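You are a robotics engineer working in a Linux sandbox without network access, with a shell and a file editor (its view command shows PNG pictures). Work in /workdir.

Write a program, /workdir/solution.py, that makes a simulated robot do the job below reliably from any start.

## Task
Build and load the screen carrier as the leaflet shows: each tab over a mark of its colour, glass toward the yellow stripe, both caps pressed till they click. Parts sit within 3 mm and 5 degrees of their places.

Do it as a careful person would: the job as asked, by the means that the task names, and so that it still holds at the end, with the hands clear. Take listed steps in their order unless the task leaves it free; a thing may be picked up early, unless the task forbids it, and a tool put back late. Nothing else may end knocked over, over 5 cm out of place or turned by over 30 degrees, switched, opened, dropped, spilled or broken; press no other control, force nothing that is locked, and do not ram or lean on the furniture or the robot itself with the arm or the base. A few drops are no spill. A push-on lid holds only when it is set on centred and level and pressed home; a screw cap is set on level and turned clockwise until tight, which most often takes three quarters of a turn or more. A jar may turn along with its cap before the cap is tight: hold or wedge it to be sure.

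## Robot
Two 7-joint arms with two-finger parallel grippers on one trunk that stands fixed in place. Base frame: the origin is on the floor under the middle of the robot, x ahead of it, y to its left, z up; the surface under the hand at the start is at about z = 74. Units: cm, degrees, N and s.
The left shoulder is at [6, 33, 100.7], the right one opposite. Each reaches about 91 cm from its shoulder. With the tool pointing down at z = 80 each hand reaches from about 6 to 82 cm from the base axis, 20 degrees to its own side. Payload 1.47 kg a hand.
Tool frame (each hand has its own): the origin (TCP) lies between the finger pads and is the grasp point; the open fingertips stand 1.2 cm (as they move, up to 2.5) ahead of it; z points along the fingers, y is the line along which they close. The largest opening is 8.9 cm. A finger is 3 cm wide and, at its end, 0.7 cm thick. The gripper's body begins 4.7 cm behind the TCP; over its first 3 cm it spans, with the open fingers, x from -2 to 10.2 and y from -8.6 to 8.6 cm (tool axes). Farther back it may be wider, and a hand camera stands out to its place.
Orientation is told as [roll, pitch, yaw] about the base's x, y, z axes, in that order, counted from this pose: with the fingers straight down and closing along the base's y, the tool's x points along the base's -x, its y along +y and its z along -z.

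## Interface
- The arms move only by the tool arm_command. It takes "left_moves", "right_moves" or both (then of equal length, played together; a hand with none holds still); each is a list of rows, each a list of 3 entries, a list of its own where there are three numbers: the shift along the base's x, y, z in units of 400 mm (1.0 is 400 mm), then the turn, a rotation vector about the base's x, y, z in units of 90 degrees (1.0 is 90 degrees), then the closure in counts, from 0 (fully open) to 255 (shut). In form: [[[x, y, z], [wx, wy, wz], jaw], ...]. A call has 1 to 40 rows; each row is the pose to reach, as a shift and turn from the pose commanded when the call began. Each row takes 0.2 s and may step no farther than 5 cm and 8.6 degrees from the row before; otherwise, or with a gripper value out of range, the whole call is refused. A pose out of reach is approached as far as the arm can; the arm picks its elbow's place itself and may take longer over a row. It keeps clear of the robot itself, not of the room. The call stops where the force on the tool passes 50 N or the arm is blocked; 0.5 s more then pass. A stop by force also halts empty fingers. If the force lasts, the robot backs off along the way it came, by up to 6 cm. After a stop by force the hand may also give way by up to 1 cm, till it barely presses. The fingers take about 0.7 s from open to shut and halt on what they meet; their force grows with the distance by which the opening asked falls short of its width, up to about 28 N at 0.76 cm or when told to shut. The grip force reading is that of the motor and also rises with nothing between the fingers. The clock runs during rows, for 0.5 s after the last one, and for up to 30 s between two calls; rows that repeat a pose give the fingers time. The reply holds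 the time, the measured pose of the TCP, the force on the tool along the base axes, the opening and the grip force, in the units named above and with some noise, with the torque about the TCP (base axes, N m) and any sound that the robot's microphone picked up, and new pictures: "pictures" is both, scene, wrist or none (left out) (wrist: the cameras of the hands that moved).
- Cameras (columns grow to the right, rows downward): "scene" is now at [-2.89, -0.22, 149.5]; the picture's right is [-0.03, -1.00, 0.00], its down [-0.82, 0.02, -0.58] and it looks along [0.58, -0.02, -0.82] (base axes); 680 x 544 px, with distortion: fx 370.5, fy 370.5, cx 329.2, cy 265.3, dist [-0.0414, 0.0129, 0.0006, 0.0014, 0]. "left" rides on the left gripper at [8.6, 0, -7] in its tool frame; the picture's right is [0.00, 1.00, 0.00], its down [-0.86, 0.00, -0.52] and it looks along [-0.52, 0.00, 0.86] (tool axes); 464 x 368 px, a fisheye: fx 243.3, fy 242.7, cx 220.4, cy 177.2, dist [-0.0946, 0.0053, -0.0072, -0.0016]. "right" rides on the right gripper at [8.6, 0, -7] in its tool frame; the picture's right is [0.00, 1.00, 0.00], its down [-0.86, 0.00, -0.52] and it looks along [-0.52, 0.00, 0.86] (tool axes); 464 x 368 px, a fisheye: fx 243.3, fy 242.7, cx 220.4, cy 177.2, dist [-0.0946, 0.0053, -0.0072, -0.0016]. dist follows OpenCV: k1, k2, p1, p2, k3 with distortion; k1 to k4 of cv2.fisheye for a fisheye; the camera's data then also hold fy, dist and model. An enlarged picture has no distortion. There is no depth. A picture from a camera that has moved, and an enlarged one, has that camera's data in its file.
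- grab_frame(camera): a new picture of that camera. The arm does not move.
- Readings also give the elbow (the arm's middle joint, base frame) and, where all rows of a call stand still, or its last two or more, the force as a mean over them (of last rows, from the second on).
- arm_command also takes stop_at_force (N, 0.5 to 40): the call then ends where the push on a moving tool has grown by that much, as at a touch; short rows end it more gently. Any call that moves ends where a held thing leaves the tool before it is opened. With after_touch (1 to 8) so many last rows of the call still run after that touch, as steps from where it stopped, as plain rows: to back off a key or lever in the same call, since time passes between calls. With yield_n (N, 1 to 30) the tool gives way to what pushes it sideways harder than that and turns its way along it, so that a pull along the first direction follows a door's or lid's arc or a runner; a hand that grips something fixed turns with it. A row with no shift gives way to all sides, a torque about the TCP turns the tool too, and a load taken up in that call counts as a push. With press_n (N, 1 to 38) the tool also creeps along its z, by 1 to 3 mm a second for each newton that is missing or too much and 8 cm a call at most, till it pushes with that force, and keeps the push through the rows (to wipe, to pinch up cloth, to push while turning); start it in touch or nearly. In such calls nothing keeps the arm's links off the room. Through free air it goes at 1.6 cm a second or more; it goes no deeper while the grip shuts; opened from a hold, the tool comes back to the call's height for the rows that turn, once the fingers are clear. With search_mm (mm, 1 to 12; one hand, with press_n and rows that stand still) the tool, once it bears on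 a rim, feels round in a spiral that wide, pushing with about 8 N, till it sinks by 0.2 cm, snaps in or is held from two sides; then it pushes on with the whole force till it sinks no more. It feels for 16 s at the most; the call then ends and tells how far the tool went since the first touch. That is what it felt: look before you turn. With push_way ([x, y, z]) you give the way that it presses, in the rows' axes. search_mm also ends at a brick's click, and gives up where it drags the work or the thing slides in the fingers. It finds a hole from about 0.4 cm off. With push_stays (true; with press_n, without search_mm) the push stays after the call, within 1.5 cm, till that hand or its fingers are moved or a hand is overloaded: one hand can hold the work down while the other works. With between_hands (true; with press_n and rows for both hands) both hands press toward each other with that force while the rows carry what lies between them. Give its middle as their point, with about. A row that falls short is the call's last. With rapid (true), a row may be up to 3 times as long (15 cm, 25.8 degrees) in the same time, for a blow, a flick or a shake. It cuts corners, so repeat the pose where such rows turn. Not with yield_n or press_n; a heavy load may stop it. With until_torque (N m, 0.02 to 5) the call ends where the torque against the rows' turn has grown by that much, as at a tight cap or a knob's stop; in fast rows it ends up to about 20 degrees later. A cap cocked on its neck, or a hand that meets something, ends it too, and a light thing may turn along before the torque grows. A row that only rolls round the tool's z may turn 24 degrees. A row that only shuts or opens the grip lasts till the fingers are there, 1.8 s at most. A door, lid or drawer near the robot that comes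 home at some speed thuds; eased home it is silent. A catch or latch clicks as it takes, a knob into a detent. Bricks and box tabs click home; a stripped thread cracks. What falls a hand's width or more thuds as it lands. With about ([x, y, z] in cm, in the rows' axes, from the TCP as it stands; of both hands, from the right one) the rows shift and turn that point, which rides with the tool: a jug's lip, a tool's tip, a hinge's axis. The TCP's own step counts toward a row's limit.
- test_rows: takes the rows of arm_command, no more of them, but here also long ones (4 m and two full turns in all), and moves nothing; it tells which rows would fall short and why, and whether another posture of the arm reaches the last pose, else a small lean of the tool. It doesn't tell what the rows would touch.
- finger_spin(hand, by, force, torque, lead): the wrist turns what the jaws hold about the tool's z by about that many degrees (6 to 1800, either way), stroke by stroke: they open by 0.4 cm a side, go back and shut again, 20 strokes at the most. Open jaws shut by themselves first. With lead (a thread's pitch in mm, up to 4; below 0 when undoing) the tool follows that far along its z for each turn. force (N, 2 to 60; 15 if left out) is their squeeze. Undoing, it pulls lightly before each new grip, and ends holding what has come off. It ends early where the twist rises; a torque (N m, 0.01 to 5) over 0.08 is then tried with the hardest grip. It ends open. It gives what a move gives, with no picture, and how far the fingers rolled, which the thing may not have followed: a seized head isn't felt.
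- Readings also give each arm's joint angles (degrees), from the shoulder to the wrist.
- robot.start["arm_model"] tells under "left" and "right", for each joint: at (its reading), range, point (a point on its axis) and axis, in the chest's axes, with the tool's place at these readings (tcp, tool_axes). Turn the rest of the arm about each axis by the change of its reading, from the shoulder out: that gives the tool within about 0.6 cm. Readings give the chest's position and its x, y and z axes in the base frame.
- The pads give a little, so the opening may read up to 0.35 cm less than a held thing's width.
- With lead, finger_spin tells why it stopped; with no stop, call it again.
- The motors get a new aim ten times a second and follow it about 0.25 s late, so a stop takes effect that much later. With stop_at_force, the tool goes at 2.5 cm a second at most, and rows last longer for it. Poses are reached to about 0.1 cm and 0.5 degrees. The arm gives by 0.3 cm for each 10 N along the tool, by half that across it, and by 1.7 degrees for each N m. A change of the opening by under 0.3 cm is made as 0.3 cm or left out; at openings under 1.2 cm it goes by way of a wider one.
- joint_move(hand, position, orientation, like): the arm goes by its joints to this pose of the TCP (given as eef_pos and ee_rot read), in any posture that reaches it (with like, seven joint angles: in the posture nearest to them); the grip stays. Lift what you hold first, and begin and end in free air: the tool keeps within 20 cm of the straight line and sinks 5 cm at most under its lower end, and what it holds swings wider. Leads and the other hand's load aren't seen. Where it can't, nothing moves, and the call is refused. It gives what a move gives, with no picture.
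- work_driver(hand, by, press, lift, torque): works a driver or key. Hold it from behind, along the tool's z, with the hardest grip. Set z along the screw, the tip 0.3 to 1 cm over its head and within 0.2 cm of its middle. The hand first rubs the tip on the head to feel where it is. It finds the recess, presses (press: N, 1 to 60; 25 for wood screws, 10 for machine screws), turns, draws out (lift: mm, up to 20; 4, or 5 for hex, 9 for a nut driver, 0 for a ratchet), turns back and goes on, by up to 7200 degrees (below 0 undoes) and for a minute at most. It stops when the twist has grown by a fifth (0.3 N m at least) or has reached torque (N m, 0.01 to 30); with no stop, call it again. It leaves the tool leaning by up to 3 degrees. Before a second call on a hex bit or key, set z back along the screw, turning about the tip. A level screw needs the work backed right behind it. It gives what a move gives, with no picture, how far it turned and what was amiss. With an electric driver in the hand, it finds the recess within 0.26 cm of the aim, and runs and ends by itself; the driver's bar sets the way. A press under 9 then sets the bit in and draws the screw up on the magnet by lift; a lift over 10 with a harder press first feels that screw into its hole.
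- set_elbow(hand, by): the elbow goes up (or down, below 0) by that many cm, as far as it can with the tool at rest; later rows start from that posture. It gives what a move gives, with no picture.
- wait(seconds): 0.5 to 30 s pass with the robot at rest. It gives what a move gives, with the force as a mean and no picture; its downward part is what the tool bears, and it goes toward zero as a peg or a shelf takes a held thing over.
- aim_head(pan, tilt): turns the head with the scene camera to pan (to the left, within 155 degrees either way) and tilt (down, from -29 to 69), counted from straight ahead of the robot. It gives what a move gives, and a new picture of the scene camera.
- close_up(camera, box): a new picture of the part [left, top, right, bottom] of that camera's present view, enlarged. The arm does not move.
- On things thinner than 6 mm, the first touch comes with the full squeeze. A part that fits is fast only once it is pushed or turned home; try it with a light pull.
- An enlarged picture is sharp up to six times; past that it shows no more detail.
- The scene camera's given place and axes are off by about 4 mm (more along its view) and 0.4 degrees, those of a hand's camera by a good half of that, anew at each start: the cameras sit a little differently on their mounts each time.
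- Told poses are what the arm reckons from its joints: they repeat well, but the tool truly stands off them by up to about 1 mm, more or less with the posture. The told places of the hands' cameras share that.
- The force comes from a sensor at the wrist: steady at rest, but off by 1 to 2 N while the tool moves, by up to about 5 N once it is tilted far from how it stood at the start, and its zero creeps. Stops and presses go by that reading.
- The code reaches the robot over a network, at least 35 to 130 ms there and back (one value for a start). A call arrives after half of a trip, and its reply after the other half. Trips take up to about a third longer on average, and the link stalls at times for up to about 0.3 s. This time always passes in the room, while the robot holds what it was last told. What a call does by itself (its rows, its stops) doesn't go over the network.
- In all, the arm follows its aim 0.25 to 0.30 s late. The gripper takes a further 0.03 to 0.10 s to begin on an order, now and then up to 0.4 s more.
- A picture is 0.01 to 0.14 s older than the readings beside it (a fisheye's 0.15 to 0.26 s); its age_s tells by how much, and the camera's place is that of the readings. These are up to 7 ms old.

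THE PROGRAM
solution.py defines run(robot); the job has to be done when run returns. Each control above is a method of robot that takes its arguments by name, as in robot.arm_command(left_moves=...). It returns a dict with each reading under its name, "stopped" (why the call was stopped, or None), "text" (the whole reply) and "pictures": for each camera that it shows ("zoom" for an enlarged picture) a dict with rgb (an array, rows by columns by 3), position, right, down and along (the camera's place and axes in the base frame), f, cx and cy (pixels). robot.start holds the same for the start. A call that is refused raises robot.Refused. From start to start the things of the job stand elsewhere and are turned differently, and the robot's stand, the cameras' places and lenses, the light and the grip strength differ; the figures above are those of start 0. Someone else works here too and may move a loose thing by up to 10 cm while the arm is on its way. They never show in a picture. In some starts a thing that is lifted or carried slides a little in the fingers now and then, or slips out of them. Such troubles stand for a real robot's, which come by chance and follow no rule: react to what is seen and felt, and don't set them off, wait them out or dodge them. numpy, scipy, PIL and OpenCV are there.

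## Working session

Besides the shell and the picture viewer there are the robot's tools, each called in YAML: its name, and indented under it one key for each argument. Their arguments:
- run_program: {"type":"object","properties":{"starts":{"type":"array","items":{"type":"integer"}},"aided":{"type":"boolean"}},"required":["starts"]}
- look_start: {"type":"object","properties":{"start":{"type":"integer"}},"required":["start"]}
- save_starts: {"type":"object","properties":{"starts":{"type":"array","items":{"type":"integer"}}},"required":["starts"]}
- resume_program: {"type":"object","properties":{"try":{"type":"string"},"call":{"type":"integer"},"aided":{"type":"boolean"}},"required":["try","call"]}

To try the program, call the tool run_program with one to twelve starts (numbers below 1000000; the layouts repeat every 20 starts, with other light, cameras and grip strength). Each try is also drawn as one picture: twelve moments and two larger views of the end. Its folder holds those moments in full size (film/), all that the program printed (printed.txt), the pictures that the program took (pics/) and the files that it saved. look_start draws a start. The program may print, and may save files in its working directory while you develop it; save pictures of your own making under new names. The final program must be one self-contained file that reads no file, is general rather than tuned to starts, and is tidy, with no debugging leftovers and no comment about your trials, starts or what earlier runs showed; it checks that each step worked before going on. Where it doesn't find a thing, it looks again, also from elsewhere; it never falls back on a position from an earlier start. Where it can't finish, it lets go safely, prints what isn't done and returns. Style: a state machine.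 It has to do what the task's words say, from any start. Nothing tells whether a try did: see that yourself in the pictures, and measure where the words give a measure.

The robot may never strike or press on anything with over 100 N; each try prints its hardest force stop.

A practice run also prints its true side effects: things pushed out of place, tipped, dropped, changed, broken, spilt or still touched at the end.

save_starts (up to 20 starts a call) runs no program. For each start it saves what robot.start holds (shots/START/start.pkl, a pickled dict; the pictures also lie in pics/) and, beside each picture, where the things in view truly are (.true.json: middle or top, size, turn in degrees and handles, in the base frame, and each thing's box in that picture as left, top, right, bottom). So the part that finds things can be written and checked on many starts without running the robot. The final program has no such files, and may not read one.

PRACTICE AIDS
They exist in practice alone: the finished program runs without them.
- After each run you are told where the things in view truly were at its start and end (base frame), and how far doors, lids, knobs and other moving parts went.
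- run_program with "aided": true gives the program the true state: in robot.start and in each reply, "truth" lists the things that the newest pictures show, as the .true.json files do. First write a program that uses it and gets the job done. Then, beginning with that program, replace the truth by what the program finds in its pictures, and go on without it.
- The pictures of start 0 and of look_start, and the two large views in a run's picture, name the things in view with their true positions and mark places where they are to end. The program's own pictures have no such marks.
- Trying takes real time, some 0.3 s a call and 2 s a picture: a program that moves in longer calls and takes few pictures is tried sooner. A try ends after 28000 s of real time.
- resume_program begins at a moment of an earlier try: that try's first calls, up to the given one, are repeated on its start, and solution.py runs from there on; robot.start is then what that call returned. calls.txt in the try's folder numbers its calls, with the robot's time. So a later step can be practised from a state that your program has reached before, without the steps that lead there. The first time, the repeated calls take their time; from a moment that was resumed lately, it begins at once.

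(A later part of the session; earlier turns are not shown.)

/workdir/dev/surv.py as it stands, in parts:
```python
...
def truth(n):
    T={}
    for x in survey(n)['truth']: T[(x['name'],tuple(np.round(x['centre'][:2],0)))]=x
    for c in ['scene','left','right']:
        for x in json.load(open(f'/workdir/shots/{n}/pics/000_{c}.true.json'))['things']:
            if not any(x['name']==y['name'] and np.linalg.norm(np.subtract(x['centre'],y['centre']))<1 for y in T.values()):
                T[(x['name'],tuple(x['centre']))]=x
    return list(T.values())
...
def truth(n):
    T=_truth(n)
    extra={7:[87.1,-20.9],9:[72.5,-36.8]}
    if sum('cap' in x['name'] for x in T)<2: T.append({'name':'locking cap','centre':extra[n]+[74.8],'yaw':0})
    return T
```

```bash
cd /workdir && cat src/e_plan.py dev/mod.py dev/e8.py dev/surv.py dev/rect.py dev/sheet.py
```

```text
# ---------------------------------------------------------------- choosing grips

HOVER = 0.8


def grip_pose(offset, depth, yaw, tilt):
    """The tool's pose in a part's frame, with the fingers' lowest corner that deep."""
    tips = frame(offset, 0.0, 1.5 * np.sin(np.radians(tilt)) - depth, yaw, tilt)
    return tips @ frame(z=FINGERTIP) @ DOWN


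def hand_points(opening):
    """Points on the fingers, the gripper's body and its camera, in the tool's frame."""
    half = opening / 2
    rings = [((-1.5, 1.5), (half, half + 0.7), 2.5), ((-1.5, 1.5), (half + 1.4,), 1.6),
             ((-1.5, 1.5), (half + 2.6,), -1.8), ((-2.0, 2.0), (7.5,), -4.0),
             ((-3.5, 4.0), (0.0, 6.0), -7.0), ((-4.5,), (0.0, 5.0), -13.0), ((8.0, 11.5), (0.0, 3.0), -5.0)]
    return np.array([(x, side * y, z) for xs, ys, z in rings for x in xs for y in ys for side in (-1, 1)])


def crowding(tools, opening, obstacles):
    """For each tool pose, how far the hand would get into the margin round the obstacles."""
    points = np.einsum("...ij,nj->...ni", tools[..., :3, :3], hand_points(opening)) + tools[..., None, :3, 3]
    worst = np.zeros(tools.shape[:-2])
    for pose, low, high in obstacles:
        local = carry(inverse(pose), points)
        worst = np.maximum(worst, 0.8 + np.minimum(local - low, high - local).min(-1).max(-1))
    return worst


@dataclass
class Plan:
    cost: float
    hand: str
    grip: np.ndarray        # the tool in the frame of the part where it waits
    seat_grip: np.ndarray   # the tool in the frame of the part's seat


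def plan_transfer(kind, source, target, obstacles=()):
    """The easiest way to take a part from one pose to the other without changing the grip."""
    holds = np.array([grip_pose(offset, kind.depth, yaw, tilt) for offset, yaw, tilt in kind.grips])
    holds = np.array([frame(yaw=turn) for turn in kind.turns])[:, None] @ holds
    awkward = np.array([0.035 * tilt + 0.2 * abs(offset) + 0.3 * (offset * np.cos(np.radians(yaw)) > 0)
                        for offset, yaw, tilt in kind.grips])
    taking, setting = source @ holds, target @ holds
    crowded = 4 * crowding(taking, kind.openings[0], obstacles) ** 2
    plans = []
    for hand in SHOULDERS:
        take = crowded + np.maximum(strain(hand, taking), strain(hand, raised(taking, 2.0)))
        put = np.maximum(strain(hand, setting), strain(hand, raised(setting, kind.entry + HOVER)))
        if kind is BAR:
            put[1:] = np.inf    # the fingers must come down on the side that has no tall tabs
        across = SHOULDERS[hand][1] * (source - target)[1, 3] < 0
        costs = take.min(axis=0) + put.min(axis=0) + awkward + 0.4 * across
        best = costs.argmin()
        plans.append(Plan(costs[best], hand, holds[take[:, best].argmin(), best],
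                          holds[put[:, best].argmin(), best]))
    return min(plans, key=lambda plan: plan.cost)


def plan_kind(sources, targets, obstacles=()):
    """Shares parts of one kind out among their seats. Returns (part, seat, plan) for each."""
    plans = [[plan_transfer(source.kind, source.pose, target.pose, obstacles) for source in sources]
             for target in targets]
    pairs = zip(*linear_sum_assignment([[plan.cost for plan in row] for row in plans]))
    return [(sources[j], targets[i], plans[i][j]) for i, j in pairs]


def cost_of_job(base, loose, steps):
    total = 0.0
    for kind in {part.kind for part in loose}:
        seats = [Part(kind, base @ step.pose) for step in steps if step.kind is kind]
        total += sum(plan.cost for *_, plan in plan_kind([part for part in loose if part.kind is kind], seats))
    return total


def plan_slide(picture, base, loose, steps):
    """The shift of the base toward the robot that makes the job easiest; it may be none."""
    def cost(shift):
        return cost_of_job(shifted(base, shift + (0.7, 0.0, 0.0)), loose, steps)

    options = [(cost(np.zeros(3)), np.zeros(3))]
    for lean in (-20, -10, 0, 10, 20):
        way = -direction(heading(far_edge(base)) + lean)
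        for length in range(room_to_slide(picture, base, way), 2, -2):
            effort = 3.0 + 0.25 * length + abs(lean) / 30
            if effort < min(total for total, _ in options):
                options.append((effort + cost(length * way), length * way))
    return min(options, key=lambda option: option[0])[1]


def far_edge(base):
    """The middle of the base's far edge, as a pose whose x points away from the robot."""
    turn = 90 * round(-heading(base) / 90)
    return base @ frame(yaw=turn) @ frame(BASE_SIZE[turn // 90 % 2] / 2)


def room_to_slide(picture, base, way):
    """How far the base can slide this way before it meets something or the table's edge."""
    length, width, _ = BASE_SIZE
    rim = carry(base, outline(rectangle(0, 0, 0, length + 0.6, width + 0.6), "any", spacing=1.0)[:, :3])
    for step in range(1, 25):
        points = rim + step * way
        outside = np.any(np.abs(carry(inverse(base), points)[:, :2]) > BASE_SIZE[:2] / 2 + 1.2, axis=1)
        outside &= (points - base[:3, 3]) @ way > 0
        if np.sum(lookup(picture.tint("table"), picture.project(points)[None])[0, outside] < 0.3) > 1:
            return step - 1
    return 24


import glob
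exec(''.join(open(f).read() for f in sorted(glob.glob('/workdir/src/[a-e]_*.py'))))

import pickle
def run(robot):
    link = Link(robot)
    arms = {h: Arm(link, h) for h in SHOULDERS}
    for a in arms.values():
        a.park()
    r = link.call("aim_head", pan=0.0, tilt=48.0)
    pic = r["pictures"]["scene"]
    out = {"scene": pic, "truth": r.get("truth"), "zooms": []}
    def proj(P):
        P = np.array(P) - pic["position"]
        return np.c_[pic["f"] * (P @ pic["right"]) / (P @ pic["along"]) + pic["cx"], pic["f"] * (P @ pic["down"]) / (P @ pic["along"]) + pic["cy"]]
    uv = proj([[30, 62, 74], [30, -62, 74], [105, 0, 80]])
    h, w = pic["rgb"].shape[:2]
    l, rr, t, b = max(0, uv[0, 0]), min(w, uv[1, 0]), max(0, uv[2, 1]), min(h, uv[:2, 1].max())
    for k in range(3):
        box = [int(l + (rr - l) * k / 3 - 4 * (k > 0)), int(t), int(l + (rr - l) * (k + 1) / 3 + 4 * (k < 2)), int(b)]
        z = link.call("close_up", camera="scene", box=box)["pictures"]["zoom"]
        out["zooms"].append(z)
    pickle.dump(out, open("survey.pkl", "wb"))
import pickle,glob,json,numpy as np
def survey(n):
    f=glob.glob(f'/workdir/runs/01[12]_start{20+n}/survey.pkl')[0]
    return pickle.load(open(f,'rb'))
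def truth(n):
    T={}
    for x in survey(n)['truth']: T[(x['name'],tuple(np.round(x['centre'][:2],0)))]=x
    for c in ['scene','left','right']:
        for x in json.load(open(f'/workdir/shots/{n}/pics/000_{c}.true.json'))['things']:
            if not any(x['name']==y['name'] and np.linalg.norm(np.subtract(x['centre'],y['centre']))<1 for y in T.values()):
                T[(x['name'],tuple(x['centre']))]=x
    return list(T.values())
_truth=truth
def truth(n):
    T=_truth(n)
    extra={7:[87.1,-20.9],9:[72.5,-36.8]}
    if sum('cap' in x['name'] for x in T)<2: T.append({'name':'locking cap','centre':extra[n]+[74.8],'yaw':0})
    return T
import sys,glob,json,numpy as np,cv2
sys.path.insert(0,'dev')
from lib0 import *
from PIL import Image
def load(run,i,kind='*'):
    run=glob.glob(f'runs/{run}_*')[0]
    f=glob.glob(f'{run}/pics/{i:03d}_{kind}.png')[0]
    p=json.load(open(f[:-4]+'.json'))
    for k in ['position','right','down','along','dist']:
        if k in p: p[k]=np.array(p[k],float)
    p['rgb']=np.array(Image.open(f).convert('RGB')); return p
def rect(p,o,ex,ey,xr,yr,s=100,gain=1.,grid=True):
    o,ex,ey=map(lambda v:np.array(v,float),(o,ex,ey))
    xs=np.arange(xr[0],xr[1],1/s); ys=np.arange(yr[1],yr[0],-1/s)
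    X,Y=np.meshgrid(xs,ys)
    uv=fish(p,o+X.reshape(-1,1)*ex+Y.reshape(-1,1)*ey).astype(np.float32)
    im=cv2.remap(p['rgb'],uv[:,0].reshape(X.shape),uv[:,1].reshape(X.shape),cv2.INTER_CUBIC)
    im=(255*(im/255.)**(1/gain)).astype(np.uint8)
    if grid:
        ov=im.copy()
        for x in np.arange(np.ceil(xr[0]),xr[1]):
            u=int(round((x-xr[0])*s)); cv2.line(ov,(u,0),(u,im.shape[0]),(255,255,0),1); cv2.putText(im,f'{x:.0f}',(u+2,14),0,.5,(255,0,0),1);cv2.putText(ov,f'{x:.0f}',(u+2,14),0,.5,(255,0,0),1)
        for y in np.arange(np.ceil(yr[0]),yr[1]):
            v=int(round((yr[1]-y)*s)); cv2.line(ov,(0,v),(im.shape[1],v),(255,255,0),1); cv2.putText(im,f'{y:.0f}',(2,v-2),0,.5,(255,0,0),1);cv2.putText(ov,f'{y:.0f}',(2,v-2),0,.5,(255,0,0),1)
        im=cv2.addWeighted(im,.7,ov,.3,0)
    return im
def stack(ims,f='view/a.png'):
    w=max(i.shape[1] for i in ims)
    Image.fromarray(np.vstack([np.pad(i,((0,4),(0,w-i.shape[1]),(0,0))) for i in ims])).save(f)
import sys,glob
from PIL import Image, ImageDraw
run=glob.glob(f'runs/{sys.argv[1]}_*')[0] if not '/' in sys.argv[1] else sys.argv[1]
sel=sys.argv[2].split(',') ; cols=int(sys.argv[3]) if len(sys.argv)>3 else 3; sz=int(sys.argv[4]) if len(sys.argv)>4 else 600
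ids=[]
for s in sel:
    if '-' in s: a,b=s.split('-'); ids+=list(range(int(a),int(b)+1))
    else: ids.append(int(s))
fs=[f for i in ids for f in sorted(glob.glob(f'{run}/pics/{i:03d}_*.png'))]
ims=[Image.open(f).convert('RGB') for f in fs]
hh=max(int(sz*i.height/max(i.width,i.height)) for i in ims)
W=Image.new('RGB',(cols*sz,((len(fs)+cols-1)//cols)*hh))
for k,(f,im) in enumerate(zip(fs,ims)):
    s=sz/max(im.size); im=im.resize((int(im.width*s),int(im.height*s)),Image.LANCZOS)
    ImageDraw.Draw(im).text((3,3),f.split('/')[-1],fill=(255,255,0))
    W.paste(im,((k%cols)*sz,(k//cols)*hh))
W.save('view/a.png')
```

View /workdir/start0/pics/000_scene.png

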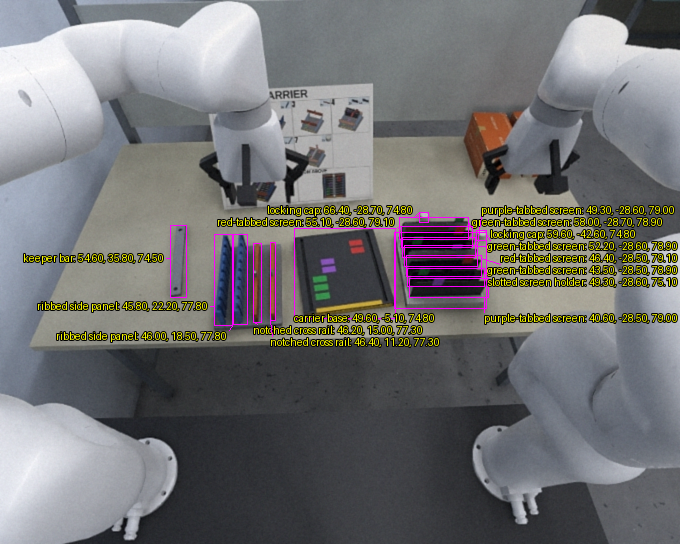

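```bash
cd /workdir && cat dev/t_hold.py dev/t_search.py dev/e4.py dev/e5.py dev/e6.py dev/e7.py; ls runs/007_start0 runs/007_start0/pics | head -80; python -c "
import sys; sys.path.insert(0,'dev')
from surv import *
for t in truth(0): print(t)"
```

```text
import sys,time; sys.path.insert(0,'dev')
from t_plan import *
for n in range(20):
    base,P=parts(n); pic=stitched(survey(n)['zooms']); t0=time.time()
    seen=search(pic,BASE.patches,np.array([62,0,74]),(30,40),np.arange(0,360,3),.4)[0][1]
    seen=fit(pic,BASE.edges,seen,(1,1,0,3,0,0),.8).pose
    pic.pose=base@inverse(seen)@pic.pose
    H=[(round(s,3),p) for s,p in search(pic,HOLDER.patches,np.array([62,0,74]),(35,55),np.arange(0,180,2),.3,4,(8,8),0) if distance(p,base)>16]
    mid=[p for p in P if 'screen' in p.kind.name]; c=np.mean([p.pose[:3,3] for p in mid],0)
    hold=' '.join(f'{s}({p[0,3]-c[0]:.1f},{p[1,3]-c[1]:.1f},{(heading(p)-heading(mid[0].pose)+90)%180-90:.0f})' for s,p in H[:2])
    S,sh=screens_in_holder(pic,H[0][1])
    ok=[any(p.kind is q.kind and distance(p.pose,H[0][1]@q.pose)<1.5 and abs(wrap(heading(p.pose)-heading(H[0][1]@q.pose)))<20 for p in mid) for q in S]
    print(n,hold,sum(ok),sh,f'{time.time()-t0:.0f}s')
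import sys,time; sys.path.insert(0,'dev')
from surv import *; from mod import *
def tp(x,dz,yaw): return frame(*x['centre'][:2],dz,x['yaw']+yaw)
for n in map(int,sys.argv[1:]) if len(sys.argv)>1 else range(20):
    t0=time.time(); s=survey(n); T=truth(n); g=lambda k:[x for x in T if k in x['name']]
    pic=stitched(s['zooms']); out=f'{n:2d}'
    def rep(found,tr,yaw,mod):
        o=''
        for sc,p in found:
            x=min(tr,key=lambda x:np.linalg.norm(p[:2,3]-x['centre'][:2])); d=p[:2,3]-x['centre'][:2]
            o+=f' {sc:.2f}'+(f'({d[0]:.1f},{d[1]:.1f},{(heading(p)-x["yaw"]-yaw+mod/2)%mod-mod/2:.0f})' if np.linalg.norm(d)<3 else 'X')
        return o
    c=lambda k:np.array([62,0,TABLE+k.rest])
    out+=' base'+rep(search(pic,BASE.patches,c(BASE),(30,40),np.arange(0,360,3),.4,2,15,0),g('base'),90,360)
    out+=' pan'+rep(search(pic,PANEL.patches,c(PANEL),(35,62),np.arange(0,360,2),.3,3,2.8,0),g('ribbed'),90,360)
    out+=' rail'+rep(search(pic,RAIL.patches,c(RAIL),(35,62),np.arange(0,180,2),.3,3,2.8,0),g('notched'),0,180)
    out+=' bar'+rep(search(pic,BAR.patches,c(BAR),(35,70),np.arange(0,180,2),.3,2,12,0),g('keeper'),90,180)
    out+=' cap'+rep(search(pic,CAP.patches,c(CAP),(40,70),[0],.2,3,3,0),g('cap'),0,1e-6)
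    print(out,f'{time.time()-t0:.1f}s')
def run(robot):
    b=Bot(robot)
    def camview(h,cam,yaw,pitch):
        R=Rz(yaw)@Ry(pitch)@R0
        b.move(h,np.array(cam)-R@np.array([8.6,0,-7]),R,hold=2); b.show(h,'view')
    def zooms(h,boxes):
        for bx in boxes: b.zoom(h,bx)
    C=[[170,127,270,227]]
    b.move('left',[45,25,105],rpy(0,0,90))
    b.move('left',[45,25,108],rpy(0,0,180))
    b.move('left',[45,25,108],rpy(0,0,270))
    camview('left',[45,9,97],270,-59)
    h='right'
    b.move(h,[45,-30,105],rpy(0,0,89))
    camview(h,[49.3,-28.6,106],89,31); zooms(h,[[100,70,340,290]])
    camview(h,[49.3,-36,99],89,31); zooms(h,C)
    b.move(h,[45,-30,105],rpy(0,0,179))
    camview(h,[58,-28.6,102],179,0); b.grab(h); zooms(h,[[100,20,340,260]])
    b.move(h,[45,-30,105],rpy(0,0,89))
    for (x,y) in [(40.6,-28.5),(46.4,-28.55),(58,-28.7)]:
        z=82.3
        b.move(h,[x,y,92],rpy(0,0,89),jaw=205); b.show(h,'above')
        b.move(h,[x,y,z],rpy(0,0,89),step=1.5,hold=2); b.show(h,'down')
        b.move(h,jaw=255,hold=2); b.show(h,'grip')
        b.grab(h)
        b.move(h,[x,y,95],step=1.5); b.show(h,'up')
        b.move(h,[45,-13,101],rpy(0,0,180),hold=3); b.show(h,'show')
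        zooms('left',[[110,80,330,260]])
        if x<41:
            zooms('left',[[115,120,225,230],[215,120,325,230]])
        b.move(h,[x,y,95],rpy(0,0,89),hold=2)
        b.move(h,[x,y,z],rpy(0,0,89),step=1,stop_at_force=6); b.show(h,'down')
        b.move(h,jaw=205); b.move(h,[x,y,92]); b.show(h,'left')
    x,y,z=59.6,-42.6,76.6
    b.move(h,[x,y,92],rpy(0,0,89),jaw=130)
    b.move(h,[x,y,z],step=1,stop_at_force=6); b.show(h,'down')
    b.move(h,jaw=255,hold=2); b.show(h,'grip')
    b.move(h,[x,y,97],step=1.5); b.show(h,'up'); b.grab(h)
    b.move(h,[45,-8,99],rpy(0,0,89),hold=3); b.show(h,'show')
    zooms('left',[[180,137,260,217]])
    b.move(h,[45,-8,98],Rx(70)@rpy(0,0,89),hold=3); b.show(h,'show')
    zooms('left',[[180,137,260,217]])
def run(robot):
    b=Bot(robot)
    h='left'
    b.move('right',[40,-50,105],rpy(0,0,20))
    b.move(h,[55,10,100],rpy(0,0,97),jaw=60)
    b.move(h,[65,3,80],hold=1); b.show(h,'above')
    b.move(h,[65,3,75],step=1,stop_at_force=3); b.show(h,'touch')
    b.move(h,hold=5,press_n=12); b.show(h,'press')
    for k in range(3):
        b.rel(h,[-3,0,0],step=.4,press_n=12); b.show(h,'drag')
    b.rel(h,[0,0,15]); b.grab(h)
    print([t for t in b.grab.__self__.st['truth'] if 'base' in t['name']])
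    # small corrections
    p,R=b.pose(h)
    for d in [[0,0,0],[.05,0,0],[.05,0,0],[.05,0,0],[-.05,0,0],[-.05,0,0],[-.05,0,0],[0,.1,0],[0,-.1,0],[0,0,-.5],[0,0,-.5],[0,0,-.5]]:
        b.upd(robot.arm_command(left_moves=[[[v/40 for v in d],[0,0,0],60]]*2)); b.show(h,str(d))
    for a in [.2,.2,.2,-.2,-.2,-.2]:
        b.upd(robot.arm_command(left_moves=[[[0,0,0],[0,0,a/90],60]]*2)); b.show(h,str(a))
    b.move(h,[45,40,105],rpy(0,0,90))
    h='right'
    b.move(h,[55,-24,100],rpy(0,0,98),jaw=205)
    T=[t for t in robot.start['truth'] if 'tabbed' in t['name']]
    t=min(T,key=lambda t:t['centre'][0]); x,y,_=t['centre']
    b.move(h,[x,y,90],hold=1); b.move(h,[x,y,81],step=1.5,hold=1); b.move(h,jaw=255,hold=2); b.show(h,'grip')
    for k in range(4):
        b.rel(h,[-1,-.14,0],step=.4,hold=2,stop_at_force=15); b.show(h,'drag')
    b.move(h,jaw=205); b.rel(h,[0,0,12]); b.grab(h)
    print([t for t in b.st['truth'] if 'holder' in t['name'] or 'tabbed' in t['name']])
    # reach limit
    b.move(h,[70,-33,92],rpy(0,0,98))
    for x in [74,76,77,77.5,78,78.5,79]:
        b.move(h,[x,-33,90],rpy(0,0,98),hold=2); b.show(h,f'reach {x}')
    b.move(h,[60,-33,100],rpy(0,0,98))
def run(robot):
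    b=Bot2(robot)
    print(b.cmd)
    h='left'
    b.go('right',[40,-50,105],180,0,0); b.show('right')
    b.go(h,[52,10,100],97,0,0,jaw=60)
    b.go(h,[53,1,76.6],hold=1); b.show(h,'above')
    for k in range(2):
        b.by(h,[2.5,.3,0],step=.5,stop_at_force=15); b.show(h,'push')
    b.by(h,[-1,0,0])
    b.by(h,[0,0,15]); b.grab(h)
    print([t for t in b.st['truth'] if 'base' in t['name']])
    for d in [[0,0,-.3],[.05,0,-.3],[0,0.05,-.3],[0,0,-.5],[0,0,-1],[0,0,-2],[0,0,3],[3,3,0],[0,0,-.3]]:
        b.by(h,d,hold=0); b.show(h,str(d)); print('     err',np.round(b.pose(h)[0]-b.cmd[h][0],2),np.round(np.array(b.st[h+'_ee_rot'])-b.cmd[h][1],2))
    for a in [.2,.2,-.1]:
        b.by(h,[0,0,-.3],yaw=b.cmd[h][1][2]+a); print('     err',np.round(b.pose(h)[0]-b.cmd[h][0],2),np.round(np.array(b.st[h+'_ee_rot'])-b.cmd[h][1],2))
    b.go(h,[45,40,105],90)
    h='right'
    b.go(h,[55,-24,100],98,jaw=205)
    T=[t for t in robot.start['truth'] if 'tabbed' in t['name']]
    t=min(T,key=lambda t:t['centre'][0]); x,y,_=t['centre']
    b.go(h,[x,y,90],hold=1); b.go(h,[x,y,81],step=1.5,hold=1); b.go(h,jaw=255,hold=2); b.show(h,'grip')
    for k in range(4):
        b.by(h,[-1,-.14,0],step=.4,hold=2,stop_at_force=12); b.show(h,'drag')
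        if b.st['stopped']: break
    b.by(h,[.3,0,0])
    b.go(h,jaw=205); b.by(h,[0,0,12]); b.grab(h)
    print([(t['name'],t['centre'],t['yaw'],t['tilt']) for t in b.st['truth'] if 'holder' in t['name'] or 'tabbed' in t['name']])
    # reach limit
    b.go(h,[70,-33,92],98)
    for x in [74,76,77,77.5,78,78.5,79]:
        b.go(h,[x,-33,90],hold=2); b.show(h,f'reach {x}')
    b.go(h,[60,-33,100],98)
def run(robot):
    b=Bot2(robot)
    h='left'
    b.go('right',[40,-50,105],180,0,0); b.show('right')
    t=[t for t in robot.start['truth'] if 'base' in t['name']][0]
    c=np.array(t['centre']); u=Rz(7)[:,0]
    R=eul([0,30,187]); print(R)
    corner=c+u*(11.4+2.2); corner[2]=74.35
    p=corner-R@[-1.5,0,1.9]
    b.go(h,[60,10,100],187,0,0,jaw=60)
    b.go(h,p+[-3,0,10],187,30,0,hold=1); b.show(h,'above')
    b.go(h,p+[0,0,3],hold=1); b.show(h,'above')
    b.go(h,p,step=1,stop_at_force=5,hold=1); b.show(h,'down')
    for k in range(6):
        b.by(h,-2*u,step=.5,stop_at_force=25); b.show(h,'pull')
        if b.st['stopped']: break
    b.by(h,u*1); b.by(h,[0,0,12]); b.grab('scene')
    print([t for t in b.st['truth'] if 'base' in t['name']])
    b.go(h,[45,40,105],180,0)
runs/007_start0:
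calls.txt
film
film.png
pics
printed.txt
solution.py

runs/007_start0/pics:
000_left.json
000_left.png
000_right.json
000_right.png
000_scene.json
000_scene.png
009_zoom.json
009_zoom.png
012_zoom.json
012_zoom.png
016_right.json
016_right.png
017_zoom.json
017_zoom.png
023_right.json
023_right.png
027_zoom.json
027_zoom.png
028_zoom.json
028_zoom.png
029_zoom.json
029_zoom.png
039_right.json
039_right.png
043_zoom.json
043_zoom.png
053_right.json
053_right.png
057_zoom.json
057_zoom.png
068_right.json
068_right.png
071_zoom.json
071_zoom.png
073_zoom.json
073_zoom.png
{'name': 'carrier base', 'centre': [49.6, -5.1, 74.8], 'size': [21.0, 22.8, 1.6], 'yaw': -83.0, 'tilt': 0, 'foot_top_z': [74.0, 75.6]}
{'name': 'ribbed side panel', 'centre': [45.8, 22.3, 77.8], 'size': [1.1, 21.2, 6.6], 'yaw': -87.0, 'tilt': 1, 'foot_top_z': [74.5, 81.1]}
{'name': 'notched cross rail', 'centre': [46.2, 15.0, 77.3], 'size': [20.0, 0.8, 5.6], 'yaw': 3.0, 'tilt': 0, 'foot_top_z': [74.5, 80.0]}
{'name': 'ribbed side panel', 'centre': [46.0, 18.5, 77.8], 'size': [1.1, 21.2, 6.6], 'yaw': -87.0, 'tilt': 1, 'foot_top_z': [74.5, 81.1]}
{'name': 'notched cross rail', 'centre': [46.4, 11.2, 77.3], 'size': [20.0, 0.8, 5.6], 'yaw': 3.0, 'tilt': 0, 'foot_top_z': [74.5, 80.0]}
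{'name': 'keeper bar', 'centre': [54.6, 35.8, 74.5], 'size': [2.4, 22.0, 1.0], 'yaw': 98.0, 'tilt': 0, 'foot_top_z': [74.0, 75.0]}
{'name': 'green-tabbed screen', 'centre': [52.2, -28.6, 78.9], 'size': [16.4, 0.3, 8.7], 'yaw': -91.0, 'tilt': 0, 'foot_top_z': [74.6, 83.3]}
{'name': 'green-tabbed screen', 'centre': [43.5, -28.5, 78.9], 'size': [16.4, 0.3, 8.7], 'yaw': -91.0, 'tilt': 0, 'foot_top_z': [74.6, 83.3]}
{'name': 'green-tabbed screen', 'centre': [58.0, -28.6, 78.9], 'size': [16.4, 0.3, 8.7], 'yaw': 89.0, 'tilt': 0, 'foot_top_z': [74.6, 83.3]}
{'name': 'purple-tabbed screen', 'centre': [40.6, -28.5, 79.0], 'size': [16.4, 0.3, 8.9], 'yaw': -91.0, 'tilt': 0, 'foot_top_z': [74.6, 83.5]}
{'name': 'purple-tabbed screen', 'centre': [49.3, -28.6, 79.0], 'size': [16.4, 0.3, 8.9], 'yaw': 89.0, 'tilt': 0, 'foot_top_z': [74.6, 83.5]}
{'name': 'red-tabbed screen', 'centre': [46.4, -28.5, 79.1], 'size': [16.4, 0.3, 9.1], 'yaw': -91.0, 'tilt': 0, 'foot_top_z': [74.6, 83.7]}
{'name': 'red-tabbed screen', 'centre': [55.1, -28.6, 79.1], 'size': [16.4, 0.3, 9.1], 'yaw': -91.0, 'tilt': 0, 'foot_top_z': [74.6, 83.7]}
{'name': 'locking cap', 'centre': [59.6, -42.6, 74.8], 'size': [2.2, 2.2, 1.7], 'yaw': -136.0, 'tilt': 0, 'foot_top_z': [74.0, 75.7]}
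{'name': 'locking cap', 'centre': [66.4, -28.7, 74.8], 'size': [2.2, 2.2, 1.7], 'yaw': 134.0, 'tilt': 0, 'foot_top_z': [74.0, 75.7]}
{'name': 'slotted screen holder', 'centre': [49.3, -28.6, 75.1], 'size': [18.0, 21.5, 2.2], 'yaw': -91.0, 'tilt': 0, 'foot_top_z': [74.0, 76.2]}
```

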